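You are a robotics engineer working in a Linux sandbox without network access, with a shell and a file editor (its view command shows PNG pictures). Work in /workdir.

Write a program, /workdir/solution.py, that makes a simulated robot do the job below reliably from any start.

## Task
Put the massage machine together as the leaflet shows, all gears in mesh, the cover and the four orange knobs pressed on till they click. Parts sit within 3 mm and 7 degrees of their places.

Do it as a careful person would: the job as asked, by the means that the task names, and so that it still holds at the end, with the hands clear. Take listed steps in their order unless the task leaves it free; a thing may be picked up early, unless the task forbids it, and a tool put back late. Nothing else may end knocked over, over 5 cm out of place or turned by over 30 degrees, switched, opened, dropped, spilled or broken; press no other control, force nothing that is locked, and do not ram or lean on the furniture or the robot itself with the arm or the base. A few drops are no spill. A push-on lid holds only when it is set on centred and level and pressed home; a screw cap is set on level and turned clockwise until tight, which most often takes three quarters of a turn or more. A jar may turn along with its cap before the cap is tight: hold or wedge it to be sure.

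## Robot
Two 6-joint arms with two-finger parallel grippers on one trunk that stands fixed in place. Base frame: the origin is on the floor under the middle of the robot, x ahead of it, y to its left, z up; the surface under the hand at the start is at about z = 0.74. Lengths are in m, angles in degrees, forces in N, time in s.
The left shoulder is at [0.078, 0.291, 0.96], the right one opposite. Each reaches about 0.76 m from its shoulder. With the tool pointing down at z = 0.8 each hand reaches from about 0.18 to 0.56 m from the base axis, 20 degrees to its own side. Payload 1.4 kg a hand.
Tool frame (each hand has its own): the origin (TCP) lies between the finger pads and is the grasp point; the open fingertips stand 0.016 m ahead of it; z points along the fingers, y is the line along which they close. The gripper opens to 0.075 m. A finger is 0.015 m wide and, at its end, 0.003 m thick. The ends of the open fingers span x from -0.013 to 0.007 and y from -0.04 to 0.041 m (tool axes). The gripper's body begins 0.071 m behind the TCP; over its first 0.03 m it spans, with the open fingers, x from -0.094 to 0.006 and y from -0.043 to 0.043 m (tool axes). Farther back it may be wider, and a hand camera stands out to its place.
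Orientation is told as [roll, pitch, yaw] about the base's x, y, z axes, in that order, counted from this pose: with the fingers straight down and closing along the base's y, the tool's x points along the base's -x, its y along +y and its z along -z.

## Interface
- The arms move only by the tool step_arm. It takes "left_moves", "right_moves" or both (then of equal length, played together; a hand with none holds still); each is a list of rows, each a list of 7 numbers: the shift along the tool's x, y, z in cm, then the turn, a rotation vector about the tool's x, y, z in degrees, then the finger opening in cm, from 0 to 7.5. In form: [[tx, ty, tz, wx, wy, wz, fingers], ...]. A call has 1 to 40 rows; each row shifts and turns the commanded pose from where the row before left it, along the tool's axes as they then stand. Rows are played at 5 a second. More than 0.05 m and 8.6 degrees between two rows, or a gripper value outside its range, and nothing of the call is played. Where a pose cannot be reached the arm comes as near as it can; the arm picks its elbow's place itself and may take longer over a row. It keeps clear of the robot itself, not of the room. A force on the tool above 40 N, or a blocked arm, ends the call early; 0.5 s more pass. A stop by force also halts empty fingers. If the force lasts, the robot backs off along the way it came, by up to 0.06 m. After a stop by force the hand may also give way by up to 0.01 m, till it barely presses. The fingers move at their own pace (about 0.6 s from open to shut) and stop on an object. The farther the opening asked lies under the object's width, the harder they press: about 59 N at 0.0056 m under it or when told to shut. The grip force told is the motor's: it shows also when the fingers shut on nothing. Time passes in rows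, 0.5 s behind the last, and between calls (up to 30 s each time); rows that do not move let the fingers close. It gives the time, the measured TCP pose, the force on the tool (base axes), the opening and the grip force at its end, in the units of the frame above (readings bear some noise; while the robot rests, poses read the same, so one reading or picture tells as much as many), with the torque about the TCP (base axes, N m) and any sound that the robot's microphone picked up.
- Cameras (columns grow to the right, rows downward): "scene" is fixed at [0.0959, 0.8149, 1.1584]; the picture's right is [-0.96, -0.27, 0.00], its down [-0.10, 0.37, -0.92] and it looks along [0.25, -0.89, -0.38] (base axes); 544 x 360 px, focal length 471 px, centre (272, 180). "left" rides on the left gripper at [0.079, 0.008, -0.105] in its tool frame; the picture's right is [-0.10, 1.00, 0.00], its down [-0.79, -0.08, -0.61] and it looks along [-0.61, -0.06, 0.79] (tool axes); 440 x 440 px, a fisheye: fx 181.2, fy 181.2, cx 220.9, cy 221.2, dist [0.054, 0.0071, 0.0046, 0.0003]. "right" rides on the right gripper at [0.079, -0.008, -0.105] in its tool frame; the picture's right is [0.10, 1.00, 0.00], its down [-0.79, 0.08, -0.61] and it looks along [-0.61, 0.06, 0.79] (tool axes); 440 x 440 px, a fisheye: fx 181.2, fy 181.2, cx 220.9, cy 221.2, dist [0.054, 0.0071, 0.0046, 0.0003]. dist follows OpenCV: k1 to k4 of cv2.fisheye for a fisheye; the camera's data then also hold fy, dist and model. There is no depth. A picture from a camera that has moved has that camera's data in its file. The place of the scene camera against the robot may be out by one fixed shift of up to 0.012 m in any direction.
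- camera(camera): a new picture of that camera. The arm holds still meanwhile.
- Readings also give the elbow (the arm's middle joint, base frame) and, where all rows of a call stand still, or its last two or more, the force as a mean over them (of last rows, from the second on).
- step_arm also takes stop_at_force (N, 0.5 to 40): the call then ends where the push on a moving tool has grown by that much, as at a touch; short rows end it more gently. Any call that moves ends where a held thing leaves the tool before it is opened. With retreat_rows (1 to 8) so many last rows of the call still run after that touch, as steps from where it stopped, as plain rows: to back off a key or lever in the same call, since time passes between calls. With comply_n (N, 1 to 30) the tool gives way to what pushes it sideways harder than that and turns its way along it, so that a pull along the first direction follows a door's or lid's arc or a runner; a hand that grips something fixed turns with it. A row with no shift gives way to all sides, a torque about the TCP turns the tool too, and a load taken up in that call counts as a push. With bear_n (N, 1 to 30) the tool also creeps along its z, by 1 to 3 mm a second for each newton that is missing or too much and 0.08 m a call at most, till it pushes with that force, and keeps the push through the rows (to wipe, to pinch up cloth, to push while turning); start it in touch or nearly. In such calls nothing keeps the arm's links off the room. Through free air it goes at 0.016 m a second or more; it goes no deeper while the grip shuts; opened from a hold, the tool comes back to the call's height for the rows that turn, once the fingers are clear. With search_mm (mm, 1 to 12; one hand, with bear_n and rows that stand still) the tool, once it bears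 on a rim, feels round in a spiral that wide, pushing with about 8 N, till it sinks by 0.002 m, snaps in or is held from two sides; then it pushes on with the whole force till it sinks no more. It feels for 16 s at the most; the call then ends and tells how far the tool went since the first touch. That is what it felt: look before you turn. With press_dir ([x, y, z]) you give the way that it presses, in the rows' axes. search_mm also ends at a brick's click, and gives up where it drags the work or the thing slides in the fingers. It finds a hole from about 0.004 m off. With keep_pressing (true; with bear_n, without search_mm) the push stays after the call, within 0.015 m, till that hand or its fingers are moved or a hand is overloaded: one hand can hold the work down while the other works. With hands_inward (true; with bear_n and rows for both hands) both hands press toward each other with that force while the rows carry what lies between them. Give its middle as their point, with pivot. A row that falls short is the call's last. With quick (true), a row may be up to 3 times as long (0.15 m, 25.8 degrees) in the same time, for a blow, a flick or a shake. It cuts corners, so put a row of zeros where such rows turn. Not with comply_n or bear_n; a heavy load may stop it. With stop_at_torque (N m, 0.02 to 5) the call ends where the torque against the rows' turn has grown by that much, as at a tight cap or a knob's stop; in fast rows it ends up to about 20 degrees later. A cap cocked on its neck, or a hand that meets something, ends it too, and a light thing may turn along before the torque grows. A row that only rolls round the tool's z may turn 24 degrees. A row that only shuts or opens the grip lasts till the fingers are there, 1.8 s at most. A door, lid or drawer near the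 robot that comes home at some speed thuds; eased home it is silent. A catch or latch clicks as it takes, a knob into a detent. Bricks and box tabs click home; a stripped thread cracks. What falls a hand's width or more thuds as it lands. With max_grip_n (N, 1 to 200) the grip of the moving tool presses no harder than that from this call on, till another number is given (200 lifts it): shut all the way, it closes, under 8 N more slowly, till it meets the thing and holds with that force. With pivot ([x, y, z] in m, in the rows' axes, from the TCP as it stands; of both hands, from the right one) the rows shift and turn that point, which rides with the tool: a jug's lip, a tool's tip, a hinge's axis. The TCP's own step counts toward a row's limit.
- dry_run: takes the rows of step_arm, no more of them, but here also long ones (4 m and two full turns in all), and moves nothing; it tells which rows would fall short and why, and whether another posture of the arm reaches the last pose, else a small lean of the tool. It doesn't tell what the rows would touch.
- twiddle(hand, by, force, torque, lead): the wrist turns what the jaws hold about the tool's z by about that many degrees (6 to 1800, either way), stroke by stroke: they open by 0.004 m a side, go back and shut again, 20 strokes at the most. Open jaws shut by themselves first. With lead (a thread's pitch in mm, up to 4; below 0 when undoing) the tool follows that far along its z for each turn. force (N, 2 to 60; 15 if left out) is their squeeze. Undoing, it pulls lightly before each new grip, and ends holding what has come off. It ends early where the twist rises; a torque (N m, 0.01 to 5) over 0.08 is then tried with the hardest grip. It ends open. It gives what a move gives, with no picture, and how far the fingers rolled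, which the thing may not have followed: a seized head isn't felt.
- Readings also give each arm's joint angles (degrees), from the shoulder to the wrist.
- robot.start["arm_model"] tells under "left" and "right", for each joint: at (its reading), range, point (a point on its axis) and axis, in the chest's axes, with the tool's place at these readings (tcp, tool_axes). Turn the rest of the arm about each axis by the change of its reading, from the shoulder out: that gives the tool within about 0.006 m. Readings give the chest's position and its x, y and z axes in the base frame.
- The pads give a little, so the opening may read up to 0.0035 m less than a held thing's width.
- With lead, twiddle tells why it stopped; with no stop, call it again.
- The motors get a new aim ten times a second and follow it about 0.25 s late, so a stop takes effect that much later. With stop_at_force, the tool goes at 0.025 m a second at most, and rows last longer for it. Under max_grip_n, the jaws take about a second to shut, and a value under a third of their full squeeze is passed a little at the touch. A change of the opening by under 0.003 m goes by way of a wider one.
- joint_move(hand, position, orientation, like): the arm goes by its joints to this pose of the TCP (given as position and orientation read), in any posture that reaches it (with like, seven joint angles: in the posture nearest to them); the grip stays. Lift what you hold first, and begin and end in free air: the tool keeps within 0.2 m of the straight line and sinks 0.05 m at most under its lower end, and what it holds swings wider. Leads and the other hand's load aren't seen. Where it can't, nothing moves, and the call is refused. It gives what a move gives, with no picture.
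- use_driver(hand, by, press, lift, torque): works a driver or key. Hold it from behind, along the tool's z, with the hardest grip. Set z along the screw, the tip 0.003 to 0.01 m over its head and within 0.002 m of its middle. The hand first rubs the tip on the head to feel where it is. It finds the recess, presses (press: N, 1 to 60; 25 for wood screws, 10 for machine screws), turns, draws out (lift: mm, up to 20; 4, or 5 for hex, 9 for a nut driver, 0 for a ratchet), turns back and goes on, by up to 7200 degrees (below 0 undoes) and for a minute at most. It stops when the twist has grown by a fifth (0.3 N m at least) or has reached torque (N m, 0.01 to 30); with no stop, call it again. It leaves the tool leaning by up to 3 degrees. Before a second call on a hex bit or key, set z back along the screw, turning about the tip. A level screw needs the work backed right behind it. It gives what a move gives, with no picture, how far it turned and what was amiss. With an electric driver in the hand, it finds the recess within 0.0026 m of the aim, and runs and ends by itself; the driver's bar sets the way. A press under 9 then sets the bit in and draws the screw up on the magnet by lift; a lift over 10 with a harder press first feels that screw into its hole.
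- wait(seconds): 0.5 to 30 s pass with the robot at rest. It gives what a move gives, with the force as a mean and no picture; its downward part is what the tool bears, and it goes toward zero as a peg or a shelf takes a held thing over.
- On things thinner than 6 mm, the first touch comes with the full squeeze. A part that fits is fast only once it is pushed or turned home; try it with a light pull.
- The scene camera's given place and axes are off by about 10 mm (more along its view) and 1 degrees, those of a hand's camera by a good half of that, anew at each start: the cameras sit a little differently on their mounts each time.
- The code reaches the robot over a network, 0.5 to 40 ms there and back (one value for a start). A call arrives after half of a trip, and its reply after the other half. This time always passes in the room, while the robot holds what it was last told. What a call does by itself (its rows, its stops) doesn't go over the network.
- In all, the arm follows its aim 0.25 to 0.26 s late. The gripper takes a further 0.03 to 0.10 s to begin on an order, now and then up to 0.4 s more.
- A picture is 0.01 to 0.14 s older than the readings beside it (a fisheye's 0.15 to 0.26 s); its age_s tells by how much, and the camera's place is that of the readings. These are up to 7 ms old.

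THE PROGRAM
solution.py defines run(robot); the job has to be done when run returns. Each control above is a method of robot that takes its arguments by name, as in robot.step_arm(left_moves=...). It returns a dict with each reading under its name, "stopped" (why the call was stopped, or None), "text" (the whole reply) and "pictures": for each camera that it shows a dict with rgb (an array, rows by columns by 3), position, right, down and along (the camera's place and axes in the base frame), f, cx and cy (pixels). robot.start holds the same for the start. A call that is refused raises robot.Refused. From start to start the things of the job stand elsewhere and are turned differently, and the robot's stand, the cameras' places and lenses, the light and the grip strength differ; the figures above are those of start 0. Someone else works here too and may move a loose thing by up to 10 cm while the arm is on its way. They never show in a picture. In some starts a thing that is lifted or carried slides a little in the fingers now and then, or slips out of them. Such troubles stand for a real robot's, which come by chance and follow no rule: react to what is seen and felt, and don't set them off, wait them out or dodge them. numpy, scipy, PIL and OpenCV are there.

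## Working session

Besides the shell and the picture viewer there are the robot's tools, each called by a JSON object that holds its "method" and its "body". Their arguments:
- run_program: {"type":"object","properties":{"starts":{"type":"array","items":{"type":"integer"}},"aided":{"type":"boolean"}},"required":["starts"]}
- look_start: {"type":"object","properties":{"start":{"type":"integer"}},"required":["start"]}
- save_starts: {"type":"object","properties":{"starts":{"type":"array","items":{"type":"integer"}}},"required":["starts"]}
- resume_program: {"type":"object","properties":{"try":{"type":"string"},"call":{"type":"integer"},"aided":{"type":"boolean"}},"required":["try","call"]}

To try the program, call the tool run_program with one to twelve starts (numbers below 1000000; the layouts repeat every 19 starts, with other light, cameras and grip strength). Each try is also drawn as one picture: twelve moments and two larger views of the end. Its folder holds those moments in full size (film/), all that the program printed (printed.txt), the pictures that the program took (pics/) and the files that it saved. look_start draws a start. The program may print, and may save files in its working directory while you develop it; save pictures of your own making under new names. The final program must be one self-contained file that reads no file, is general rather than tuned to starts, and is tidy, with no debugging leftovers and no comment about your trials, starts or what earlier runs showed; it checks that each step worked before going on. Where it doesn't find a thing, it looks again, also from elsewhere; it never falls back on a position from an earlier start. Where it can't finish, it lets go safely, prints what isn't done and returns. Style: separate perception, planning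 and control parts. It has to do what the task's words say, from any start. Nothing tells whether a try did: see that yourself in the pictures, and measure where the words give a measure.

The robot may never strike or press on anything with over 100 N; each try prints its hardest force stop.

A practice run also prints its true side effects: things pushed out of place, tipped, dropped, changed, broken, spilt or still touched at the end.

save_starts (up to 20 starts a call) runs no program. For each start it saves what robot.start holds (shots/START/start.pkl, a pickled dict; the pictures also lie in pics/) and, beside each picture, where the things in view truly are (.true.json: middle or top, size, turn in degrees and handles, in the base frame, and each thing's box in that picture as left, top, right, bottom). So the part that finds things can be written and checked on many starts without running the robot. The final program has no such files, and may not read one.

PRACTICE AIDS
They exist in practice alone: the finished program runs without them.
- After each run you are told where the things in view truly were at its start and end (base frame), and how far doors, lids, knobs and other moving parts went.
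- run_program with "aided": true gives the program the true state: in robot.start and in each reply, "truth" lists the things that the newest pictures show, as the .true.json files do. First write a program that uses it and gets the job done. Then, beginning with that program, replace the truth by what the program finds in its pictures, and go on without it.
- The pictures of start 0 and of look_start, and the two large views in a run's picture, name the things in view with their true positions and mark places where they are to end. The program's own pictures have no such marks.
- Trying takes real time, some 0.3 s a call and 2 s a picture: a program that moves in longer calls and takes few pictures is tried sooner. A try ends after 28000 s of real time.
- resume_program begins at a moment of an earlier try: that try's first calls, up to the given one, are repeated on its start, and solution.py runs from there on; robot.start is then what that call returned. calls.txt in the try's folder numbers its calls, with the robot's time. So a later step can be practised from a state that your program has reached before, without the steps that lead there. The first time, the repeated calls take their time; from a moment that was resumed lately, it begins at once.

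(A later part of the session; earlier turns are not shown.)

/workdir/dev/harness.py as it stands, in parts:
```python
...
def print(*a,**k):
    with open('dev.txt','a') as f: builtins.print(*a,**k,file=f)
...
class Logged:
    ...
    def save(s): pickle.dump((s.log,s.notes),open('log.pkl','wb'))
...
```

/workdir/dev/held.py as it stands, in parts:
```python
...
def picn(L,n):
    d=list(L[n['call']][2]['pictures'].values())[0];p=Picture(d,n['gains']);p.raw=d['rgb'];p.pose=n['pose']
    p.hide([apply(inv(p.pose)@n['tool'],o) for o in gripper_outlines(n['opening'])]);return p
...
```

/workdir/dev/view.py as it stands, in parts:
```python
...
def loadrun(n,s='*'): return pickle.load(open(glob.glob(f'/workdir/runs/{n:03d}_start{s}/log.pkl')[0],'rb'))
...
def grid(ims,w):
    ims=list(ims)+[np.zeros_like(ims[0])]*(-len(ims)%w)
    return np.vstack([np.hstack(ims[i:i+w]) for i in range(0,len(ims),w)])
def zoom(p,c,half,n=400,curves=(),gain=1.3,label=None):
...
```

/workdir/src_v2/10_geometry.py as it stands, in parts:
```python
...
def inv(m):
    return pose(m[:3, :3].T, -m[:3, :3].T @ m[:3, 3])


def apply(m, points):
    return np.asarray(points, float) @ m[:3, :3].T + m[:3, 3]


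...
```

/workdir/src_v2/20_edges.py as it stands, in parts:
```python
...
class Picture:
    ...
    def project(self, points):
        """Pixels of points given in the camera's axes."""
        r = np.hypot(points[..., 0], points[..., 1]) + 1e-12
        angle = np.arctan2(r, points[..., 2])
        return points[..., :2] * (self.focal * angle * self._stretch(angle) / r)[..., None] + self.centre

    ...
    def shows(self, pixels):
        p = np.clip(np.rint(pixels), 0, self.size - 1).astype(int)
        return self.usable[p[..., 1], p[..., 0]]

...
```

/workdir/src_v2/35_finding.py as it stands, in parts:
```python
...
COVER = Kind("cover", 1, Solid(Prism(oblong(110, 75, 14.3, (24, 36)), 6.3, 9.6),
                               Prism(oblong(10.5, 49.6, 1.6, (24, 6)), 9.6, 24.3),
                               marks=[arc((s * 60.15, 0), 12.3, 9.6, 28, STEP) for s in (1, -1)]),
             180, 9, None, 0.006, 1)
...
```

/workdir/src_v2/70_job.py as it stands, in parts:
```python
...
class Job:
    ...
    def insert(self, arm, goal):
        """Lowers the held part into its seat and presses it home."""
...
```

```bash
cd /workdir && cat src/60_control.py src/70_job.py
```

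```text
# ----------------------------------------------------------------------------
# Control: moving the soft arms to true poses
# ----------------------------------------------------------------------------
LAGS = np.radians([[0.22, 1.1, 0.4, 0.55, 0.45, 0.38],  # how far each joint stops short, turning back ...
                   [0.22, 0.75, 0.35, 0.55, 0.45, 0.38]])  # ... and turning on
CREEP_LAGS = np.radians([0, 1.0, 0.55, -0.55, 0, 0])  # the same while the hand sinks slowly
KICKED = (0, 3, 4, 5)  # the joints that answer well to a short kick
KICK_DEAD = np.radians([0.45, 0, 0, 0.3, 0.55, 0.25])  # a kick moves a joint only beyond this ...
KICK_GAIN = np.array([0.37, 1, 1, 0.42, 0.5, 0.45])  # ... and then by this share
KICK_SCATTER = 0.08 * DEG
STRETCHED = -25 * DEG  # beyond this angle of the elbow the arm takes longer to come to rest


class Trouble(Exception):
    """A step did not go as planned."""


class Lost(Trouble):
    """A thing is not where it was."""


class Slipped(Lost):
    """A held thing has left the fingers."""


class Arm:
    def __init__(self, rig, hand):
        self.rig, self.hand, self.calibration = rig, hand, rig.calibration
        self.aim = self.reading()
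        self.q, self.play = inverse(hand, self.aim), np.zeros(6)
        self.asked_opening, self.load, self.lags = 75.0, None, LAGS.copy()
        first = Picture(rig.reply["pictures"][hand])
        self.calibration.mounts[hand] = find_mount(first, hand, self.opening)[0]
        first.hide([apply(inv(self.calibration.mount(hand)), o) for o in gripper_outlines(self.opening)])
        self.gains, self.told_mounts = first.table_gains(), []

    def _value(self, name):
        return self.rig.reply[f"{self.hand}_{name}"]

    def reading(self):
        turn = Rotation.from_euler("xyz", self._value("orientation"), degrees=True).as_matrix()
        return pose(turn @ DOWN, np.array(self._value("position")) * 1000)

    @property
    def opening(self):
        return self._value("grip_width") * 1000

    @property
    def tool(self):
        return self.calibration.tool(self.hand, self.q, self.play)

    @property
    def aimed(self):
        return inverse(self.hand, self.aim)

    def update(self, reading):
        q = inverse(self.hand, reading)
        if q is None:
            return
        way = np.linalg.norm(change(forward(self.hand, self.q), reading) * (1, 1, 1, 150, 150, 150))
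        if way > 0.6:
            self.calibration.travelled(self.hand, way)
            self.play = np.clip(self.play + (q - self.q) / SLACK, -1, 1)
        self.q = q

    def picture(self):
        picture = Picture(self.rig.call("camera", camera=self.hand)["pictures"][self.hand], self.gains)
        self.told_mounts.append(change(nominal_mount(self.hand), inv(self.reading()) @ picture.told))
        self.update(picture.told @ inv(nominal_mount(self.hand) @ nudge(np.mean(self.told_mounts, 0))))
        picture.pose = self.calibration.camera(self.hand, self.q, self.play)
        picture.hide([apply(inv(self.calibration.mount(self.hand)), o) for o in gripper_outlines(self.opening)])
        return picture

    def joints(self, tool):
        q = self.calibration.joints(self.hand, tool)
        if joint_room(q) < 0:
            raise Trouble(f"the {self.hand} hand cannot reach there")
        return q

    def rows(self, path):
        tools = [self.aim] + [forward(self.hand, q) for q in path]
        steps = [change(a, b) for a, b in zip(tools, tools[1:])]
        return [[*(s[:3] / 10).tolist(), *np.degrees(s[3:]).tolist(), self.asked_opening / 10] for s in steps]

    def step(self, path, **options):
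        """Plays joint poses, one a row, and gives the reply."""
        reply = self.rig.call("step_arm", **{f"{self.hand}_moves": self.rows(path)}, **options)
        self.aim = forward(self.hand, path[-1])
        if reply["stopped"] or "out of reach" in reply["text"] or "bear_n" in options:
            self.anchor()
        if "left the tool" in (reply["stopped"] or ""):
            raise Slipped(f"a part slipped out of the {self.hand} hand")
        return reply

    def run(self, path, **options):
        for first in range(0, len(path), 40):
            reply = self.step(path[first:first + 40], **options)
            if reply["stopped"] or "out of reach" in reply["text"]:
                raise Trouble(f"the {self.hand} hand was stopped: {reply['stopped'] or 'out of reach'}")

    def anchor(self):
        """Sets the command to where the arm stands."""
        self.aim = self.reading()
        self.rig.call("joint_move", hand=self.hand, position=self._value("position"),
                      orientation=self._value("orientation"), like=self._value("joint angles"))

    def spaced(self, stations, step):
        """Rows along straight lines in joint space, easing out slowly enough for the soft arm not to swing."""
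        stations = [self.aimed] + list(stations)
        dense = np.vstack([np.linspace(a, b, 8, endpoint=False) for a, b in zip(stations, stations[1:])]
                          + [stations[-1]])
        tools = [forward(self.hand, q) for q in dense]
        moves = np.array([change(a, b) for a, b in zip(tools, tools[1:])])
        needs = (np.linalg.norm(moves[:, :3], axis=1) / step, np.linalg.norm(moves[:, 3:], axis=1) / (7.5 * DEG),
                 np.abs(np.diff(dense, axis=0))[:, :3].max(1) / (5 * DEG))
        rows = np.r_[0, np.cumsum(np.max(needs, 0) + 1e-9)]
        for count in itertools.count(1):
            pace = np.minimum(np.minimum(0.5 * np.arange(1, count + 1), 0.25 * np.arange(count, 0, -1)), 1)
            if pace.sum() >= rows[-1]:
                marks = np.cumsum(pace) / pace.sum() * rows[-1]
                return list(np.stack([np.interp(marks, rows, column) for column in dense.T], 1))

    def move(self, *tools, step=40.0):
        """Goes through these poses, aiming beyond each by the joints' lag, and learns that lag anew."""
        stations, last, play, joints = [], self.q, self.play, np.arange(6)
        for tool in tools:
            q = self.joints(tool)
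            play = np.clip(play + (q + SLACK * play - last) / (0.5 * SLACK), -1, 1)
            leg, last = q + SLACK * play - last, q + SLACK * play
            stations.append(last + np.tanh(leg / (0.2 * DEG)) * self.lags[(leg > 0) * 1, joints])
        path, before = self.spaced(stations, step), self.q
        self.run(path + path[-1:] * (3 if last[2] < STRETCHED else 1))
        swung = ((self.q - before) * np.sign(leg) > 0.6 * DEG) & (np.abs(leg) > 0.2 * DEG)
        used = (leg[swung] > 0) * 1, joints[swung]
        lags = np.clip((self.aimed - self.q) * np.sign(leg), 0, 2 * LAGS[0])[swung]
        self.lags[used] += 0.6 * (lags - self.lags[used])

    def straight(self, tool, step=20.0):
        start = self.tool
        count = 1 + int(np.linalg.norm(change(start, tool)[:3]) / 15)
        self.move(*[between(start, tool, (k + 1) / count) for k in range(count)], step=step)

    def trim(self, tool, tolerance, rounds=3):
        """Kicks the joints that help most, till the fingertips or the load's foot lie within the tolerance."""
        level = pose(at=(tool @ (self.load.place if self.load else shift(z=16)))[:3, 3])

        def miss(q):
            return change(level, self.calibration.tool(self.hand, q, self.play) @ inv(tool) @ level) * (1, 1, 0, 20, 20, 30)

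        for _ in range(rounds):
            error = miss(self.q)
            slope = np.array([miss(self.q + 1e-4 * axis) - error for axis in np.eye(6)]).T / 1e-4
            best, wanted = error @ error, np.zeros(6)
            for count in (1, 2, 3):
                for joints in itertools.combinations(KICKED, count):
                    used = np.isin(range(6), joints)
                    turns = -np.linalg.lstsq(slope * used, error, rcond=None)[0] * used
                    cost = np.sum((error + slope @ turns) ** 2) + np.sum((slope * used * (KICK_SCATTER + 0.2 * np.abs(turns))) ** 2)
                    if cost < best:
                        best, wanted = cost, turns
            if error @ error < tolerance ** 2 or not wanted.any():
                return
            way = np.sign(wanted)
            wanted = np.clip(wanted + SLACK * (way - self.play) * np.abs(way), -1.2 * DEG, 1.2 * DEG)
            rest = np.where(way == 0, self.aimed, self.q + wanted)
            kick = np.where(way == 0, rest, self.q + wanted / KICK_GAIN + way * KICK_DEAD)
            self.run([kick, rest, np.where(np.arange(6) == 3, wanted + self.aimed, rest)])

    def grip(self, opening, **options):
        self.asked_opening = float(np.clip(opening, 0, 75))
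        self.run([self.aimed] * 2, **options)

    def bear(self, force, rows=8, shifts=()):
        """Presses straight down with a force, meanwhile shifting the tool's pose in the base frame."""
        start = self.calibration.tool(self.hand, self.q)
        down = change(forward(self.hand, self.q), forward(self.hand, self.joints(shift(z=-5) @ start)))[:3]
        path = [self.joints(move @ start) + CREEP_LAGS for move in shifts] or [self.q + CREEP_LAGS]
        self.step(path + path[-1:] * (rows - len(path)), bear_n=force, press_dir=unit(down).tolist())

    def can_pass(self, tools):
        """Asks the robot whether the arm gets through these poses without meeting itself."""
        stations = [self.aimed] + [self.calibration.joints(self.hand, tool) for tool in tools]
        if min(joint_room(q) for q in stations) < 0:
            return False
        path = [q for a, b in zip(stations, stations[1:]) for q in np.linspace(a, b, 4)[1:]]
        reply = self.rig.call("dry_run", **{f"{self.hand}_moves": self.rows(path)})
        return "would fall short" not in reply["text"]


class Rig:
    """The robot with its latest readings."""

    def __init__(self, robot, calibration):
        self.robot, self.reply, self.calibration = robot, robot.start, calibration
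        self.clicks = 0
        self.arms = {hand: Arm(self, hand) for hand in SIDE}

    def call(self, name, **arguments):
        try:
            reply = getattr(self.robot, name)(**arguments)
        except self.robot.Refused as refusal:
            raise Trouble(f"{name} was refused: {refusal}") from refusal
        self.clicks += any(sound in str(reply.get("heard")) for sound in ("snap", "click"))
        if "left_position" in reply:
            self.reply = reply
            for arm in self.arms.values():
                arm.update(arm.reading())
        return reply
# ----------------------------------------------------------------------------
# The job: look round, then fetch, put in and check one part after the other
# ----------------------------------------------------------------------------
SURVEY = ((40, 50, 930, 20, 0), (-20, 170, 890, -25, 0), (60, 330, 900, -20, 15), (130, 170, 890, 15, 25),
          (110, 0, 880, 35, 20), (10, -40, 860, -30, 5))  # ahead of and beside the machine, height, yaw, lean
LOOKOUTS = ((0, 0), (55, 10), (0, 70), (70, 60), (-30, 40))  # to see past a held part: ahead of its seat, higher
SETBACKS = 8  # so many may happen in one step of the leaflet


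class Job:
    def __init__(self, robot):
        self.scene = Scene()
        self.planner = Planner(self.scene)
        self.rig = Rig(robot, self.scene.calibration)
        self.steps = leaflet_steps()
        self.parked, self.failed, self.plan = set(), [], None
        self.random = np.random.default_rng(0)

    def look(self, arm, search=False):
        """Takes a picture and learns from the machine in it. Gives the picture and whether the machine was seen."""
        picture = arm.picture()
        clear = picture.without(arm.load.hulls(arm.tool)) if arm.load else picture
        seen = self.scene.track_machine(clear, arm) or (search and self.scene.search_machine(clear, arm))
        picture.pose = self.scene.calibration.camera(arm.hand, arm.q, arm.play)
        return picture, seen

    def go(self, arm, target):
        arm.move(*(self.planner.route(arm, target) if self.scene.leaflet is not None else [target]))

    def park(self, arm):
        if arm.hand not in self.parked:
            self.go(arm, tool_pose((270, 420 * SIDE[arm.hand], 950)))
            self.parked.add(arm.hand)

    def make_way(self, arm):
        for other in self.rig.arms.values():
            if other is not arm:
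                self.park(other)

    def travel(self, arm, target):
        self.make_way(arm)
        self.parked.discard(arm.hand)
        self.go(arm, target)

    def rise(self, arm, height):
        arm.straight(self.planner.within_reach(arm.hand, shift(z=height) @ arm.tool))

    def survey(self, scatter=0):
        """Looks at the whole table with both hands and takes stock."""
        scene, views = self.scene, []
        for arm in self.rig.arms.values():
            views.append((self.look(arm, search=True)[0], arm.hand, arm.q, arm.play))
        for hand, arm in self.rig.arms.items():
            arm.asked_opening = 75
            for ahead, beside, z, yaw, lean in SURVEY + self.random.uniform(-1, 1, np.shape(SURVEY)) * scatter:
                at = scene.housing[:3, 3] + (ahead, SIDE[hand] * beside, z - TABLE)
                azimuth = np.arctan2(*(at - shoulder_of(hand))[1::-1])
                view = tool_pose(at, azimuth + SIDE[hand] * yaw * DEG, lean * DEG)
                self.travel(arm, self.planner.within_reach(hand, view))
                views.append((self.look(arm, search=True)[0], hand, arm.q, arm.play))
        if not scene.machine_found:
            raise Lost("the housing was not found")
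        for picture, *posture in views:
            picture.pose = scene.calibration.camera(*posture)
        scene.take_stock([view[0] for view in views])

    def choose(self, plans, kind):
        """The best of the plans that the robot finds clear of its own body."""
        plans.sort(key=lambda plan: plan.cost + 0.3 * (plan.hand in self.parked) + sum(map(plan.is_like, self.failed)))
        for plan in plans:
            arm = self.rig.arms[plan.hand]
            self.make_way(arm)
            if arm.can_pass(self.planner.outline(plan)):
                return plan
        raise Lost(f"no {kind.name} was found within reach")

    def approach(self, kind, make_plans):
        """Brings a hand over a part whose place has just been seen. Gives the plan."""
        for _ in range(4):
            plan = self.choose(make_plans(), kind)
            arm, part, before = self.rig.arms[plan.hand], plan.part, plan.part.place
            arm.asked_opening = plan.grip.wide
            self.travel(arm, self.planner.viewpoint(plan))
            picture, _ = self.look(arm)
            if self.scene.see_loose(picture, part, False):
                moved = change(before, part.place)
                turned = 0 if kind in (KNOB, MOTOR, IDLER) else wrap(moved[5], kind.period)
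                if np.linalg.norm(moved[:2]) < 12 and abs(turned) < 0.15:
                    return plan
            elif not self.scene.seek_loose(picture, part):
                raise Lost(f"the {kind.name} is no longer in its place")
        raise Trouble(f"the {kind.name} does not keep its place")

    def pick(self, plan):
        arm, part, scene = self.rig.arms[plan.hand], plan.part, self.scene
        if np.linalg.norm((arm.tool - plan.grasp())[:2, 3]) > 12:
            arm.straight(shift(z=(arm.tool - plan.grasp())[2, 3]) @ plan.grasp())
        arm.straight(shift(z=POISE) @ plan.grasp())
        picture, _ = self.look(arm)
        if not (scene.see_loose(picture, part, part.kind is not DRIVE) or scene.hides(picture, part)):
            raise Trouble(f"the {part.kind.name} is not between the fingers")
        arm.trim(shift(z=POISE) @ plan.grasp(), 2)
        for _ in range(3):
            arm.straight(plan.grasp())
            if (arm.tool - plan.grasp())[2, 3] < 2.5:
                break
        arm.trim(plan.grasp(), 2.5)
        arm.grip(0)
        if not plan.grip.fits(arm.opening):
            raise Trouble(f"the {part.kind.name} was not gripped")
        scene.loose.remove(part)
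        plan.origin = upright(part.place)
        part.place, arm.load = inv(arm.tool) @ part.place @ pose(rot_z(plan.grip.skew)), part
        scene.see_gripped(self.look(arm)[0], arm)
        self.rise(arm, 30)

    def let_go(self, arm, grip):
        """Opens the hand and lifts it off the part."""
        part, arm.load = arm.load, None
        part.place = arm.tool @ part.place
        above = shift(z=part.kind.solid.height - grip.tip + 16) @ arm.tool
        for _ in range(3):
            try:
                arm.grip(self.planner.release_opening(arm, grip))
                arm.straight(self.planner.within_reach(arm.hand, above))
                break
            except Slipped:
                continue
        return part

    def set_down(self, plan, stops):
        arm = self.rig.arms[plan.hand]
        stop = stops[self.planner.best_turn(arm.hand, plan.grip, arm.load.place, stops) or 0]
        self.travel(arm, shift(z=25) @ stop @ inv(arm.load.place))
        self.scene.see_held(self.look(arm)[0], arm)
        arm.straight(shift(z=5) @ stop @ inv(arm.load.place))
        arm.bear(3)
        part = self.let_go(arm, plan.grip)
        part.place = upright(part.place)
        self.scene.loose.append(part)

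    def held_over(self, arm, goal):
        """Where the held part's foot is against its goal, in the housing's axes."""
        return (inv(self.scene.housing) @ arm.tool @ arm.load.place - goal)[:3, 3]

    def tool_over(self, arm, goal, height, aside=(0, 0)):
        return self.scene.housing @ shift(*aside, height) @ goal @ inv(arm.load.place)

    def hover(self, plan, ahead=0, higher=0):
        """Brings the held part over its seat, or near it. Gives its goal in the housing."""
        arm, scene, kind = self.rig.arms[plan.hand], self.scene, plan.seat.kind
        goals = alike(kind, plan.seat.goal())
        index = self.planner.best_turn(arm.hand, plan.grip, arm.load.place, [scene.housing @ g for g in goals])
        if index is None:
            raise Trouble(f"the {kind.name} cannot be put in as it is held")
        goal = goals[index]
        tool = self.tool_over(arm, goal, max(scene.machine_height() + 10 - goal[2, 3], DEPTH[kind] + 20) + higher)
        tool = pose(at=-ahead * unit(tool[:3, 0] * (1, 1, 0))) @ tool
        self.travel(arm, self.planner.within_reach(arm.hand, tool))
        return goal

    def carry(self, plan):
        """Brings the held part over its seat, with a look at the machine on the way. Gives its goal."""
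        arm = self.rig.arms[plan.hand]
        for lookout in LOOKOUTS[plan.seat.kind is COVER:]:
            goal = self.hover(plan, *lookout)
            picture, seen = self.look(arm, search=True)
            self.scene.see_held(picture, arm)
            if seen:
                return goal if np.linalg.norm(self.held_over(arm, goal)[:2]) < 10 else self.hover(plan)
        raise Trouble("the machine was not seen")

    def line_up(self, arm, goal, height, aside=(0, 0)):
        arm.straight(self.tool_over(arm, goal, height, aside))
        self.scene.see_held(self.look(arm)[0], arm)
        arm.trim(self.tool_over(arm, goal, height, aside), 0.7)

    def wiggle(self, arm, force):
        """Presses while the held part is led round a small circle and turned to and fro."""
        foot = pose(at=(arm.tool @ arm.load.place)[:3, 3])
        turn = {IDLER: 6, DRIVE: 4, DISC: 5}.get(arm.load.kind, 1.5) * DEG
        moves = [flat(4 * np.cos(a), 4 * np.sin(a), turn * np.sin(a / 2), 0) for a in np.linspace(0, 4 * np.pi, 15)]
        arm.bear(force, 20, [foot @ move @ inv(foot) for move in moves + [np.eye(4)]])

    def is_home(self, arm, goal):
        felt = self.held_over(arm, goal)[2]
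        place = self.scene.see_in_seat(self.look(arm)[0], arm.load.kind, goal)
        return felt < 2.5 if place is None else felt < 6 and place[2, 3] - goal[2, 3] < 2.5

    def insert(self, arm, goal):
        """Lowers the held part into its seat and presses it home."""
        kind, depth = arm.load.kind, DEPTH[arm.load.kind]
        if kind is COVER:
            self.line_up(arm, goal, 31)
        aside, clicks = np.zeros(2), self.rig.clicks
        for attempt in range(6):
            if self.held_over(arm, goal)[2] > depth + 26 or attempt:
                arm.straight(self.tool_over(arm, goal, depth + 18))
            self.line_up(arm, goal, depth + 5, aside)
            arm.bear(6)
            touch = self.held_over(arm, goal)
            if touch[2] > 2 and self.rig.clicks == clicks:
                self.wiggle(arm, 6)
            for force in (14, 28):
                if kind is COVER and self.rig.clicks == clicks and self.held_over(arm, goal)[2] < depth - 2:
                    arm.bear(force, 12)
            if self.rig.clicks > clicks or (kind is not COVER and self.is_home(arm, goal)):
                return
            aside = np.clip(aside - 0.6 * touch[:2], -2.5, 2.5)
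            self.rise(arm, depth + 4 - self.held_over(arm, goal)[2])
        raise Trouble(f"the {kind.name} does not go in")

    def press_on(self, arm, goal):
        """Presses on a knob with the shut fingertips, so that it can follow its pin, till it clicks."""
        clicks = self.rig.clicks
        arm.grip(0)
        for force in (10, 18, 28):
            top = apply(self.scene.housing @ goal, (0, 0, KNOB.solid.height + 5))
            tip = (np.clip(-40 * arm.tool[2, 0], -4, 4), 0, 16)
            over = pose(arm.tool[:3, :3], top - arm.tool[:3, :3] @ tip)
            arm.straight(over)
            arm.trim(over, 1.5)
            arm.bear(force, 12)
            self.rise(arm, 20)
            if self.rig.clicks > clicks:
                return
        raise Trouble("the knob does not click")

    def put_in(self, plan):
        arm, scene, seat = self.rig.arms[plan.hand], self.scene, plan.seat
        goal, clicks = self.carry(plan), self.rig.clicks
        self.insert(arm, goal)
        part = self.let_go(arm, plan.grip)
        part.place, seat.part = goal, part
        scene.mounted.append(part)
        if part.kind is KNOB and self.rig.clicks == clicks:
            self.press_on(arm, goal)
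        place = scene.see_in_seat(self.look(arm)[0], part.kind, goal)
        if place is not None and part.kind is not KNOB:
            part.place = goal @ pose(rot_z(yaw_of(inv(goal) @ place)))

    def free_hand(self):
        """After a setback: puts a part that is still held back where it was, and lifts the hand."""
        plan, self.plan = self.plan, None
        if plan is None:
            return
        self.failed.append(plan)
        arm = self.rig.arms[plan.hand]
        if arm.load and plan.grip.fits(arm.opening):
            self.rise(arm, 30)
            self.set_down(plan, alike(plan.part.kind, plan.origin))
        else:
            arm.load = None
            arm.grip(plan.grip.wide)
            self.rise(arm, 45)

    def fetch(self, kind, make_plans):
        """Takes a part to its seat, or to a stop on its way there."""
        self.plan = plan = self.approach(kind, make_plans)
        self.pick(plan)
        if plan.stops:
            self.set_down(plan, plan.stops)
        else:
            self.put_in(plan)
        self.plan = None

    def fill(self, seat):
        while seat.part is None:
            self.fetch(seat.kind, lambda: [plan for part in self.scene.loose if part.kind is seat.kind
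                                           for plan in self.planner.ranked(part, seat)[:40]])

    def clear_the_way(self):
        """Moves those discs and knobs to freer spots that the finished machine would put out of reach."""
        for index in (-2, -1):
            seat = self.steps[index][0]
            ahead = [other for step in self.steps[:len(self.steps) + index + 1] for other in step
                     if other is not seat and other.part is None]
            later = Planner(self.scene.foreseen(ahead, seat.kind))
            for part in [part for part in self.scene.loose if part.kind is seat.kind]:
                if not later.can_take(part) and self.planner.via_table(part, seat, later):
                    self.fetch(seat.kind, lambda: self.planner.via_table(part, seat, later))

    def assemble(self):
        self.survey()
        for seats in self.steps:
            for setback in range(SETBACKS + 1):
                try:
                    if seats[0].kind in (DRIVE, COVER) and setback < 2:
                        self.clear_the_way()
                    for seat in np.roll(seats, -setback):
                        self.fill(seat)
                    break
                except Trouble as trouble:
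                    print("SETBACK", trouble)
                    self.free_hand()
                    if setback == SETBACKS:
                        raise
                    if isinstance(trouble, Lost) or setback % 3 == 2:
                        self.survey(scatter=(30, 30, 15, 15, 8))


def run(robot):
    job = Job(robot)
    try:
        job.assemble()
        for arm in job.rig.arms.values():
            job.park(arm)
    except Trouble as trouble:
        print("Not done:", trouble)
```

```bash
cd /workdir && cat dev/harness.py dev/none.py build.sh tmp/ed.py && cat dev/sum.py dev/mach.py dev/shw.py dev/view.py dev/slides.py dev/trace.py
```

```text
import pickle, os, time, traceback, builtins
np.set_printoptions(precision=1,suppress=True,linewidth=200)
def print(*a,**k):
    with open('dev.txt','a') as f: builtins.print(*a,**k,file=f)
U=np.array([1,1,1,57.3,57.3,57.3])
class Logged:
    def __init__(s,robot): s._r=robot; s.start=robot.start; s.Refused=robot.Refused; s.log=[('start',{},robot.start)]; s.notes=[]
    def __getattr__(s,name):
        if name.startswith('__'): raise AttributeError(name)
        def f(**k):
            r=getattr(s._r,name)(**k); s.log.append((name,k,r))
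            extra={a:b for a,b in r.items() if not a.startswith(('left_','right_','chest','left joints','right joints')) and a not in('text','time','pictures','truth','taken') and not a.startswith('stopped in') and b is not None}
            if name!='dry_run' and extra or name=='dry_run' and 'would fall' in r['text']: print(f"  #{len(s.log)-1} t{r.get('time')}",name,{a:b for a,b in k.items() if 'moves' not in a and a!='press_dir'},str(extra)[:230])
            return r
        return f
    def note(s,**k): s.notes.append(dict(k,call=len(s.log)-1))
    def save(s): pickle.dump((s.log,s.notes),open('log.pkl','wb'))
WORD={'battery':'battery','motor':'motor','idler':'idler','drive gear':'drive','cover':'cover','disc':'disc','knob':'knob'}
def true_rel(job,kind,near):
    "true place of the part of this kind nearest to `near` (housing frame)"
    T=job.rig.reply.get('truth') or []
    H=[t for t in T if 'housing' in t['name']]
    if H: job.trueH=flat(H[0]['centre'][0]*1e3,H[0]['centre'][1]*1e3,H[0]['yaw']*DEG)
    if not T or not hasattr(job,'trueH'): return None
    C=[(apply(inv(job.trueH),np.array(t['centre'])*1e3)-(0,0,t['size'][2]*500),t) for t in T if WORD[kind.name] in t['name']]
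    if not C: return None
    c,t=min(C,key=lambda c:np.linalg.norm(c[0]-near[:3,3]))
    return np.r_[c-near[:3,3],wrap(t['yaw']*DEG-yaw_of(job.trueH)-yaw_of(near),kind.period)/DEG,t['tilt']]
def wrap_method(cls,name,after=None,before=None):
    old=getattr(cls,name)
    def new(self,*a,**k):
        if before: before(self,*a,**k)
        r=old(self,*a,**k)
        if after: after(self,r,*a,**k)
        return r
    setattr(cls,name,new)
JOB=[None]
def ncall(): return len(JOB[0].rig.robot.log)-1
def held_line(job,arm,tag):
    g=getattr(job,'goal',None)
    if arm.load is None or g is None: return
    m=inv(job.scene.housing)@arm.tool@arm.load.place
    e=np.r_[m[:3,3]-g[:3,3],change(pose(g[:3,:3]),pose(m[:3,:3]))[3:]/DEG]
    print(f'  #{ncall()} {tag} est',e,'true',true_rel(job,arm.load.kind,g) if tag[:4] in('look','held') else '','F',np.array(arm._value('wrist_force')),'w%.1f'%arm.opening)
def after_look(job,r,arm,*a,**k):
    job.rig.robot.note(kind='look',hand=arm.hand,q=arm.q,play=arm.play,pose=r[0].pose,tool=arm.tool,housing=job.scene.housing,seen=r[1],opening=arm.opening,gains=arm.gains,
        load=arm.load and (arm.load.kind.name,arm.load.place),mounted=[(p.kind.name,p.place) for p in job.scene.mounted],loose=[(p.kind.name,p.place) for p in job.scene.loose])
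    held_line(job,arm,'look' if r[1] else 'look(no machine)')
wrap_method(Job,'look',after_look)
wrap_method(Scene,'see_held',lambda s,r,p,arm:held_line(JOB[0],arm,'held' if r else 'held(not seen)'))
wrap_method(Scene,'see_gripped',lambda s,r,p,arm:print(f'  #{ncall()} gripped',r,'w%.1f'%arm.opening,arm.load.place[:3,3]))
wrap_method(Scene,'see_loose',lambda s,r,p,part,k:print(f'  #{ncall()} loose',r,part.place[:2,3],round(yaw_of(part.place)/DEG),'true-est',true_rel(JOB[0],part.kind,inv(s.housing)@part.place)))
wrap_method(Scene,'take_stock',lambda s,r,*a:print('stock',[(p.kind.name[:3],*p.place[:2,3].round().astype(int).tolist()) for p in s.loose],'housing',s.housing[:2,3],round(yaw_of(s.housing)/DEG),'missing',[k.name for k in KINDS if s.missing(k)]))
wrap_method(Arm,'trim',lambda arm,r,tool,*a,**k:print(f'  #{ncall()} trim',arm.miss0,'->',(arm.tool@shift(z=16)-tool@shift(z=16))[:3,3],change(tool,arm.tool)[3:]/DEG,'n',ncall()-arm.n0),
    lambda arm,tool,*a,**k:arm.__dict__.update(n0=ncall(),miss0=(arm.tool@shift(z=16)-tool@shift(z=16))[:3,3]))
wrap_method(Arm,'bear',lambda arm,r,*a,**k:held_line(JOB[0],arm,'bear%g%s'%(a[0],'w' if len(a)>2 else '')))
def before_pick(job,plan):
    job.goal=None
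    print(f"#{ncall()} t{job.rig.reply['time']:.0f} PICK {plan.part.kind.name} {plan.hand} lean {plan.lean/DEG:.0f} heading {wrap(plan.heading)/DEG:.0f} width {plan.grip.width} cost {plan.cost:.1f}",'via table' if plan.stops else '')
wrap_method(Job,'pick',None,before_pick)
def before_grip(arm,opening,**k):
    if opening==0 and JOB[0].plan: print(f'  #{ncall()} at grasp',change(JOB[0].plan.grasp(),arm.tool)[:2],'z %.1f'%(arm.tool-JOB[0].plan.grasp())[2,3])
wrap_method(Arm,'grip',None,before_grip)
wrap_method(Job,'hover',lambda job,r,*a:setattr(job,'goal',r))
wrap_method(Scene,'see_in_seat',lambda s,r,p,kind,goal:print(f'  #{ncall()} home?' if any(a.load for a in JOB[0].rig.arms.values()) else 'DONE',kind.name,None if r is None else change(goal,r)*U,'true',true_rel(JOB[0],kind,goal)))
wrap_method(Job,'press_on',None,lambda *a:print('NOTE press'))
wrap_method(Job,'__init__',lambda job,r,*a:JOB.__setitem__(0,job))
_run=run
def run(robot):
    robot=Logged(robot)
    try: _run(robot)
    except Exception: print(traceback.format_exc());builtins.print('CRASH')
    finally: robot.save()

#!/bin/bash
# ./build.sh [experiment.py]: concatenates src/*.py (plus dev harness and experiment) into solution.py
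cd /workdir
python - "$@" <<'P'
import glob,sys
parts=[open(f).read().rstrip('\n') for f in sorted(glob.glob('src/*.py'))]
lib='\n\n\n'.join(parts)+'\n'
open('dev/lib.py','w').write(lib)
extra=[open(f).read() for f in (['dev/harness.py']+sys.argv[1:] if sys.argv[1:] else [])]
open('solution.py','w').write('\n\n'.join([lib]+extra))
P
def sub(f,a,b,n=1):
    f='/workdir/src/'+f if not f.startswith(('/','dev')) else f
    s=open(f).read(); assert s.count(a)>=1,(f,a); open(f,'w').write(s.replace(a,b) if n==0 else s.replace(a,b,n))
def between(f,a,b,new):
    "replaces from the start of a up to (not including) b"
    f='/workdir/src/'+f if not f.startswith(('/','dev')) else f
    s=open(f).read(); i=s.index(a); j=s.index(b,i+1) if b else len(s); open(f,'w').write(s[:i]+new+s[j:])
import sys,glob,re
run=int(sys.argv[1])
for d in sorted(glob.glob(f'/workdir/runs/{run:03d}_start*'),key=lambda d:int(d.split('start')[1])):
    if sys.argv[2:] and d.split('start')[1] not in sys.argv[2:]: continue
    o=[]
    try: lines=open(d+'/dev.txt').read().split('\n')
    except OSError: continue
    for l in lines:
        m=re.match(r'#(\d+) t(\d+) PICK (\w+).*?(left|right) lean (-?\d+).*width ([\d.]+)',l)
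        if m: o.append(f" {m[3][:3]}{m[4][0].upper()}{m[5]}{'w' if m[6]=='52' else ''}{'*' if 'via' in l else ''}:")
        elif re.search(r'bear\d+w',l): o.append('w')
        elif re.search(r'bear\d+',l): o.append('b')
        elif "'snap'" in l or "'click'" in l: o.append('!')
        elif "'heard'" in l or 'stopped' in l: o.append('<'+l.split()[0]+l[l.rfind('{'):][:70]+'>')
        elif 'no machine' in l: o.append('n')
        elif 'held(not' in l: o.append('h')
        elif 'gripped False' in l: o.append('g')
        elif 'loose False' in l: o.append('l')
        elif l.startswith('DONE'): o.append('?' if 'None' in l else '')
        elif l.startswith(('SETBACK','Not done','Traceback','NOTE')) or 'Error' in l: o.append(' ['+l.replace('SETBACK ','')[:70]+']')
        elif l.startswith('stock') and not l.endswith('[]'): o.append(' {'+l[l.rfind('missing'):]+'}')
    print(d.split('start')[1]+':',''.join(o)[:900])
from shw import *
def setup(L,n):
    p=picn(L,n)
    sc=Scene();sc.calibration.state[72:]=n['housing'][0,3],n['housing'][1,3],yaw_of(n['housing'])
    sc.mounted=[Part(KN[k],pl) for k,pl in n['mounted']]
    if n['load']: p=p.without(Part(KN[n['load'][0]],n['load'][1]).hulls(n['tool']))
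    p=p.without(sc.mounted_hulls([KNOB] if sc.cover else KINDS))
    return p,sc,sc.machine_shape(),inv(p.pose)@n['housing']
def marks(p,sh,seen):
    P,T,K=sh(inv(seen)[:3,3]);px=p.project(apply(seen,P));k=p.shows(px);P,T,K,px=P[k],T[k],K[k],px[k]
    if len(P)<2: return P,K,np.zeros(len(P))
    nr=unit(p.project(apply(seen,P+.1*T))-px)[:,::-1]*(1,-1)
    o,w=edge_candidates(p,px,nr,K,2,3);return apply(seen,P),K,(w*np.exp(-.5*(o/.6)**2)).max(1)
def draw(run,s,c,half=190,size=520):
    L,N=loadrun(run,s);n=[n for n in N if n['call']==c][0];p,sc,sh,seen=setup(L,n)
    f=fit_edges(p,seen,sh,(3,3,2,.008,.008,.012),WIDEST);X,K,w=marks(p,sh,f.seen)
    return zoom(p,(220,190),half,size,[X[w>.5],X[w<.2],X[(w>=.2)&(w<=.5)]],label=f'{s} #{c} {f.score:.2f}',gain=1.2)
from view import *
from held import picn,KN
def show(run,s,calls,kind,half=45,n_=330):
    L,N=loadrun(run,s);ims=[]
    for c in calls:
        n=[n for n in N if n['call']==c][0]
        p=picn(L,n)
        cands=[pl for k,pl in n['loose'] if k==kind.name]
        pl=min(cands,key=lambda pl:np.linalg.norm(pl[:3,3]-n['tool'][:3,3]))
        f=kind.fit(p,pl,ON_TABLE)
        cur=[]
        for P in (f.place,):
            seen=inv(p.pose)@P; X=apply(seen,kind.solid(inv(seen)[:3,3])[0]);cur.append(X[p.shows(p.project(X))])
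        ims.append(zoom(p,p.pixels(pl[:3,3]+(0,0,10)),half,n_,cur,label=f'{s} #{c} n{f.count} {f.score:.2f}'))
    return ims
import sys;sys.path.insert(0,'/workdir/dev')
from lib import *
import pickle,glob
from PIL import Image
np.set_printoptions(precision=2,suppress=True,linewidth=200)
def loadrun(n,s='*'): return pickle.load(open(glob.glob(f'/workdir/runs/{n:03d}_start{s}/log.pkl')[0],'rb'))
def pic(L,i,pose=None):
    d=list(L[i][2]['pictures'].values())[0];p=Picture(d);p.raw=d['rgb']
    if pose is not None: p.pose=pose
    return p
def save(a,f='/workdir/tmp/a.png'): Image.fromarray(np.clip(a,0,255).astype(np.uint8)).save(f)
def crop(p,target,half,n=400,up=None):
    z=np.array(target)-p.pose[:3,3];z=unit(z)
    y=-np.array(up,float) if up is not None else p.pose[:3,1]
    x=unit(np.cross(y,z));y=np.cross(z,x)
    u=np.linspace(-half,half,n);U,V=np.meshgrid(u,u)
    uv=p.pixels(np.array(target)+U[...,None]*x+V[...,None]*y).astype(np.float32)
    return cv2.remap(p.raw,uv,None,cv2.INTER_CUBIC)
def grid(ims,w):
    ims=list(ims)+[np.zeros_like(ims[0])]*(-len(ims)%w)
    return np.vstack([np.hstack(ims[i:i+w]) for i in range(0,len(ims),w)])
def zoom(p,c,half,n=400,curves=(),gain=1.3,label=None):
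    "raw pixel crop around pixel c with curves (camera-frame points) drawn"
    k=n/(2*half);A=np.array([[k,0,n/2-k*c[0]],[0,k,n/2-k*c[1]]])
    im=np.clip(cv2.warpAffine(p.raw,A,(n,n),flags=cv2.INTER_CUBIC)*float(gain),0,255).astype(np.uint8)
    for X,col in zip(curves,[(0,255,0),(255,0,255),(0,255,255),(255,255,0)]*9):
        for u in p.project(X)*k+A[:,2]:
            if np.all(np.abs(u)<5000): cv2.circle(im,tuple(np.rint(u*16).astype(int)),12,col,-1,cv2.LINE_AA,4)
    if label: cv2.putText(im,str(label),(3,14),0,.45,(255,255,0),1,cv2.LINE_AA)
    return im
import glob,re,sys
import numpy as np
for d in sorted(g for r in sys.argv[1:] for g in glob.glob(f'/workdir/runs/{int(r):03d}_start*')):
    kind=None;o=[];first=False
    try: L=open(d+'/dev.txt').read().split('\n')
    except OSError: continue
    for l in L:
        m=re.search(r'PICK (\w+)',l)
        if m: kind=m[1];first=True;o.append(kind[:3])
        m=re.search(r'look.* est \[(.*?)\] true \[(.*?)\]',l)
        if m and kind and first:
            e,t=(np.array(x.split(),float) for x in (m[1],m[2]))
            if np.hypot(*(e[:2]-t[:2]))<15 and (abs(e[2]-t[2])>3 or t[4]>4): o[-1]+=f'({t[2]-e[2]:.0f}mm,{t[4]:.0f}d)';first=False
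        if 'left the tool' in l: o[-1]+='(OUT)'
    print(d[-11:],*o)
from view import *
import sys
def trace(run,s,a,b,word):
    L,N=loadrun(run,s)
    for c in range(a,b):
        n,k,r=L[c]
        if n=='dry_run': continue
        h=k.get('camera') or k.get('hand') or ('left' if 'left_moves' in k else 'right')
        T=[t for t in r.get('truth') or [] if word in t['name']]
        print(s,c,n[:6],r.get('time'),len(k.get(h+'_moves',[])),k.get('bear_n',''),r.get(h+'_grip_width'),r.get(h+'_finger_force'),r.get(h+'_position'),[(t['centre'],t['yaw'],t['tilt']) for t in T],r['stopped'] or '',r.get('heard',''))
if __name__=='__main__': trace(*map(int,sys.argv[1:5]),sys.argv[5])
```

```bash
cd /workdir && export OMP_NUM_THREADS=1 OPENBLAS_NUM_THREADS=1 && python dev/sum.py 21 && python dev/slides.py 18 19 20 21 && cat dev/held.py | head -30; ls runs | wc -l; du -sh runs; df -h /workdir | tail -1
```

```text
0:  batR0w:b motR0:b idlL0:b idlR50*: idlR0:b driL0:b driL20:b covR0:nnb!b disL0:b disL0:b knoR10:b [NOTE press]! knoL10:bn [NOTE press]! knoL10:b [NOTE press]! knoR-8:!b
3:  {missing ['drive gear']} batR0w:b motL0:b idlL0:bw idlR0:b knoR-4*:lg knoR-4*:lg driR10:b [no drive gear was found within reach] driL0:b covR0:hnnbwnhbwnhbwnhbwnhbwnhbw [the cover does not go in]nb covR0:<#350{'stopped': 'stopped in row 1 (right hand): the held thing left the to> [a part slipped out of the right hand] covR10:hnnbwnbwnhbwnhbwnbwn [step_arm was refused: row 1 steps farther than a row can; nothing move]nb covL20:nhhnhnbwnb!w disL0:b disL-8:b knoL0:b [NOTE press]! knoL0:b [NOTE press]! knoL0:b [NOTE press]! knoL-8:lgb [NOTE press]!
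7:  batR30*: batR0w:bw motL40*: motR0:b idlR20:b idlL0*: idlR0:b driR40*: driR20:b [the drive gear does not keep its place] driR50*:g driR0:b covR0:nn!b disR0:b disR20:b knoR0:!b knoR0:!b knoR0:b [NOTE press]! knoR10:b [NOTE press]!
10:  batR0w:b motR30:b idlR0:b idlL10:b driL20:b driR30:b covR0:nn!b disL0:b disL20:b knoL0:b [NOTE press]! knoL0:!b knoL20:bw [NOTE press]! knoR0:!b
11:  batR50*:g batR20w:b motR30:b idlR20:b idlL20:b driL30:b driR30:b covR10:<#188{'stopped': 'stopped in row 8 (right hand): the held thing left the to> [a part slipped out of the right hand] covR10:nn!b disL10:nnnnn [the machine was not seen]nb disR20:bwbw disL10:bw knoL0:b [NOTE press]! knoR10:b [NOTE press]! knoR0:b [NOTE press]! knoR10:bwb [NOTE press]!
13:  batR0w:bwb motL20:b idlR0:b idlR20:b knoL20*:lg driR0:b driL10:b covR0:nn!b disL0:b disL10:b knoL0:b [NOTE press]! knoL0:!b knoR10:b [NOTE press]! knoR10:g [the knob cannot be put in as it is held] knoR10:lgb [NOTE press]!
/018_start0 bat(3mm,0d) mot idl idl idl dri dri cov cov cov cov cov cov cov
018_start10 bat(-5mm,0d) mot mot idl idl dri dri cov cov cov cov cov cov cov
018_start13 bat mot mot idl idl dri dri cov cov cov cov cov cov cov
018_start14 bat(-8mm,1d) mot idl idl idl dri dri cov(-11mm,1d) cov dis dis kno(0mm,5d) kno kno kno(0mm,5d)
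019_start13
020_start13
/021_start0 bat mot idl idl idl dri dri cov dis dis kno kno kno kno
021_start10 bat mot idl idl dri dri cov dis dis kno kno kno kno
021_start11 bat bat mot idl idl dri dri cov(OUT) cov dis dis dis kno kno kno kno
021_start13 bat mot idl idl kno dri dri cov dis dis kno kno kno kno kno
/021_start3 bat mot idl idl kno kno dri dri cov(-9mm,15d) cov(OUT) cov(-13mm,28d) cov(-9mm,10d) dis dis kno kno kno kno
/021_start7 bat bat mot mot idl idl idl dri dri dri dri cov dis dis kno kno kno kno
from view import *
import lib
KN={k.name:k for k in KINDS}
WORD={'battery':'battery','motor':'motor','idler':'idler','drive gear':'drive','cover':'cover','disc':'disc','knob':'knob'}
def picn(L,n):
    d=list(L[n['call']][2]['pictures'].values())[0];p=Picture(d,n['gains']);p.raw=d['rgb'];p.pose=n['pose']
    p.hide([apply(inv(p.pose)@n['tool'],o) for o in gripper_outlines(n['opening'])]);return p
def true_in_housing(r,name,near):
    T=r.get('truth') or [];H=[t for t in T if 'housing' in t['name']]
    if not H: return None
    H=flat(H[0]['centre'][0]*1e3,H[0]['centre'][1]*1e3,H[0]['yaw']*DEG)
    C=[apply(inv(H),np.array(t['centre'])*1e3)-(0,0,t['size'][2]*500) for t in T if WORD[name] in t['name']]
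    C=[c for c in C if np.linalg.norm(c-near)<10]
    return C[0] if C else None
def held_cases(runs):
    for f in runs:
        L,N=pickle.load(open(f+'/log.pkl','rb'))
        for n in N:
            if n['kind']=='look' and n['load'] and n['seen']:
                name,place=n['load'];m=inv(n['housing'])@n['tool']@place
                t=true_in_housing(L[n['call']][2],name,m[:3,3])
                if t is not None:
                    m=m.copy();m[:3,3]=t;p=picn(L,n);yield f,n,name,p,inv(p.pose)@n['housing']@m
59
2.6G	runs
/dev/vda        252G  4.2G   77G   6% /
```

```bash
cd /workdir && grep -n -A28 "PICK cover" runs/021_start3/dev.txt | cut -c1-190 | head -60
```

```text
134:#251 t398 PICK cover right lean 0 heading 95 width 21 cost 0.3 
135-  #253 loose True [ 267.2 -177.9] 6 true-est [ 0.7  2.1 -0.5 -0.   0. ]
136-  #254 trim [-1.5 -1.6 -1.7] -> [-1.4 -0.9 -3.6] [-0.4  0.2  0.1] n 1
137-  #255 trim [-1.3 -1.1 -1.3] -> [-1.3 -1.1 -1.3] [-0.2  0.1 -0. ] n 0
138-  #255 at grasp [0.9 1.4] z -1.3
139-  #257 gripped True w21.6 [-0.9 -0.2 26.3]
140-  #260 look est [-0.9 54.2 42.4  0.1  0.1  0.2] true [-1.2 52.1 33.8  1.  15. ] F [-0.9 -1.4 -0.6] w21.2
141-  #260 held(not seen) est [-0.9 54.2 42.4  0.1  0.1  0.2] true [-1.2 52.1 33.8  1.  15. ] F [-0.9 -1.4 -0.6] w21.2
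142-  #263 look(no machine) est [-1.3 13.9 28.2  1.9  0.4  0.1] true [-1.6 12.1 18.8  0.  12. ] F [ 6.5  5.8 -2.2] w21.2
143-  #263 held est [-1.4 13.9 28.7  2.   0.3  0.1] true [-1.6 12.1 18.8  0.  12. ] F [ 6.5  5.8 -2.2] w21.2
144-  #266 trim [13.5  2.2 -2.3] -> [12.1 -2.  -1.8] [ 0.6 -2.2  0.4] n 3
145-  #268 look(no machine) est [-1.3 13.7 26.2  2.3  0.5 -0.3] true [-1.6 12.1 17.8  0.  12. ] F [5.8 3.1 7.4] w21.2
146-  #268 held est [-1.3 13.3 27.6  1.3  0.5 -0.3] true [-1.6 12.1 17.8  0.  12. ] F [5.8 3.1 7.4] w21.2
147-  #271 trim [13.   2.  15.6] -> [11.4 -0.2 15.7] [-0.2 -1.4  0.3] n 3
148-  #273 bear6 est [-0.3 13.1 27.9  1.8  0.5 -0.4] true  F [-4.5 -4.8  0.5] w21.2
149-  #275 bear6w est [-1.1 13.3 27.6  2.   1.1 -0.5] true  F [-3.2 -5.3  0.1] w21.2
150-  #279 look(no machine) est [-1.3 13.7 27.2  2.4  1.5 -0.5] true [-1.5 13.1 16.8  0.  13. ] F [ 5.9 -0.3  8.6] w21.2
151-  #279 held(not seen) est [-1.3 13.7 27.2  2.4  1.5 -0.5] true [-1.5 13.1 16.8  0.  13. ] F [ 5.9 -0.3  8.6] w21.2
152-  #282 trim [15.7  2.2 15.1] -> [14.2  0.3 15.7] [-1.  -2.5  0.5] n 3
153-  #284 bear6 est [-1.1 14.  28.   2.9  1.4 -0.6] true  F [2.  2.1 0.2] w21.2
154-  #286 bear6w est [-1.4 14.3 27.8  3.4  1.9 -0.7] true  F [ 3.6  3.6 -0.5] w21.2
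155-  #290 look(no machine) est [-2.7 14.3 26.6  2.8  1.6 -0.6] true [-2.5 13.1 16.8  0.  13. ] F [5.7 2.  9.1] w21.2
156-  #290 held(not seen) est [-2.7 14.3 26.6  2.8  1.6 -0.6] true [-2.5 13.1 16.8  0.  13. ] F [5.7 2.  9.1] w21.2
157-  #293 trim [16.1  4.2 14.6] -> [14.4  2.2 14.9] [-1.1 -2.8  0.6] n 3
158-  #295 bear6 est [-2.4 14.6 27.6  3.3  1.5 -0.7] true  F [0.6 0.1 0.9] w21.2
159-  #297 bear6w est [-2.4 14.5 27.1  3.5  1.8 -0.7] true  F [-0.6 -0.4  1.4] w21.2
160-  #301 look(no machine) est [-2.4 14.5 26.8  3.   1.5 -0.5] true [-2.5 13.1 16.8  0.  14. ] F [ 8.4  5.2 11. ] w21.2
161-  #301 held(not seen) est [-2.4 14.5 26.8  3.   1.5 -0.5] true [-2.5 13.1 16.8  0.  14. ] F [ 8.4  5.2 11. ] w21.2
162-  #304 trim [16.3  5.4 14.7] -> [14.5  2.9 14.8] [-1.1 -2.8  0.5] n 3
--
180:#342 t534 PICK cover right lean 0 heading -85 width 21 cost 1.0 
181-  #344 loose True [ 265.2 -181.8] 5 true-est [-0.   2.2 -0.4  0.   0. ]
182-  #345 trim [-4.4 -1.7 -4.9] -> [-1.  -0.6 -6.7] [ 0.  -0.1  0.1] n 1
183-  #346 trim [-1.9 -0.7 -1.4] -> [-1.9 -0.7 -1.4] [0.3 0.  0.1] n 0
184-  #346 at grasp [-0.5 -1.9] z -1.4
185-  #348 gripped True w21.6 [ 0.5  0.  26.6]
186-  #350 t542.8 step_arm {} {'stopped': 'stopped in row 1 (right hand): the held thing left the tool; the commanded pose is now the measured one'}
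187-SETBACK a part slipped out of the right hand
188-stock [('cov', 264, -185), ('dis', 218, 311), ('dis', 346, 260), ('kno', 427, 68), ('kno', 530, 291), ('kno', 425, -3), ('kno', 200, 219)] housing [308.1  56.2] -87 missing []
189-  #384 loose True [ 265.1 -184.7] 6 true-est [-0.6  2.  -0.8  0.7  0. ]
190:#384 t604 PICK cover right lean 10 heading 96 width 21 cost 0.3 
191-  #386 loose True [ 265.5 -185.1] 6 true-est [-1.   1.5 -0.6  0.8  0. ]
192-  #386 trim [-1.5  0.7 -1.8] -> [-1.5  0.7 -1.8] [-0.3  0.2  0.3] n 0
193-  #387 trim [-2.   0.7 -1. ] -> [-2.   0.7 -1. ] [-0.2  0.  -0.2] n 0
194-  #387 at grasp [-0.7  1.9] z -1.0
195-  #389 gripped True w21.6 [ 2.1 -0.2 27.2]
196-  #392 look est [-3.5 59.  46.5  0.6  0.9  0.3] true [-3.1 55.1 33.8  3.  28. ] F [0.4 0.6 1.5] w21.2
197-  #392 held(not seen) est [-3.5 59.  46.5  0.6  0.9  0.3] true [-3.1 55.1 33.8  3.  28. ] F [0.4 0.6 1.5] w21.2
198-  #395 look(no machine) est [-6.  15.6 32.9  2.4  1.3 -0.6] true [-6.5 13.2 18.8  0.  15. ] F [ 5.4  3.7 -1.3] w20.9
199-  #395 held est [-6.2 15.5 34.   2.3  1.1  0.2] true [-6.5 13.2 18.8  0.  15. ] F [ 5.4  3.7 -1.3] w20.9
200-  #398 trim [14.7  6.9  3. ] -> [12.6  2.1  2.4] [-0.3 -2.2 -0.2] n 3
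201-  #401 look(no machine) est [-3.3 14.4 31.8  2.7  0.9  0.1] true [-3.6 12.1 16.8  0.  13. ] F [ 6.1  3.2 10.6] w20.9
202-  #401 held est [-3.3 14.7 32.1  3.3  0.8  0.1] true [-3.6 12.1 16.8  0.  13. ] F [ 6.1  3.2 10.6] w20.9
203-  #404 trim [13.9  4.  20.1] -> [12.9  2.5 19.9] [-0.7 -3.3  0.1] n 3
204-  #406 bear6 est [-2.8 14.7 32.6  3.6  0.9 -0. ] true  F [0.3 0.1 1.2] w20.9
205-  #408 bear6w est [-3.3 16.1 32.4  4.3  1.5  0.1] true  F [-2.6 -4.1  0.5] w20.9
206-  #412 look(no machine) est [-4.4 15.2 31.8  3.7  1.6 -0.1] true [-4.5 13.2 16.8  0.  14. ] F [ 3.4  3.  11.9] w20.9
207-  #412 held est [-4.6 14.9 31.6  3.1  1.5  0.3] true [-4.5 13.2 16.8  0.  14. ] F [ 3.4  3.  11.9] w20.9
208-  #415 trim [16.5  7.  19.6] -> [15.3  5.6 19.8] [-1.4 -2.9 -0. ] n 3
209-  #417 bear6 est [-4.5 14.9 32.8  3.3  1.6  0.2] true  F [2.2 2.1 1.2] w20.9
```

```bash
cd /workdir/dev && export OMP_NUM_THREADS=1 OPENBLAS_NUM_THREADS=1 && cat > ../tmp/v1.py <<'E'
import sys;sys.path.insert(0,'/workdir/dev')
from shw import *
L,N=loadrun(21,3)
cs=[n['call'] for n in N if n['load'] and n['load'][0]=='cover']
print(cs)
ims=[]
for c in (257,260,263,392,395,cs[-8],cs[-7],cs[-6]):
    n=[n for n in N if n['call']==c][0];p=picn(L,n)
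    seen=inv(p.pose)@n['tool']@n['load'][1]
    X=apply(seen,COVER.solid(inv(seen)[:3,3])[0]);X=X[p.shows(p.project(X))]
    ims.append(zoom(p,(220,220),220,440,[X],label=c,gain=1.1))
save(grid(ims,4))
E
python ../tmp/v1.py
```

```text
[257, 260, 263, 268, 279, 290, 301, 312, 323, 334, 348, 389, 392, 395, 401, 412, 423, 434, 445, 456, 462, 505, 508, 510, 512, 517, 528]
```

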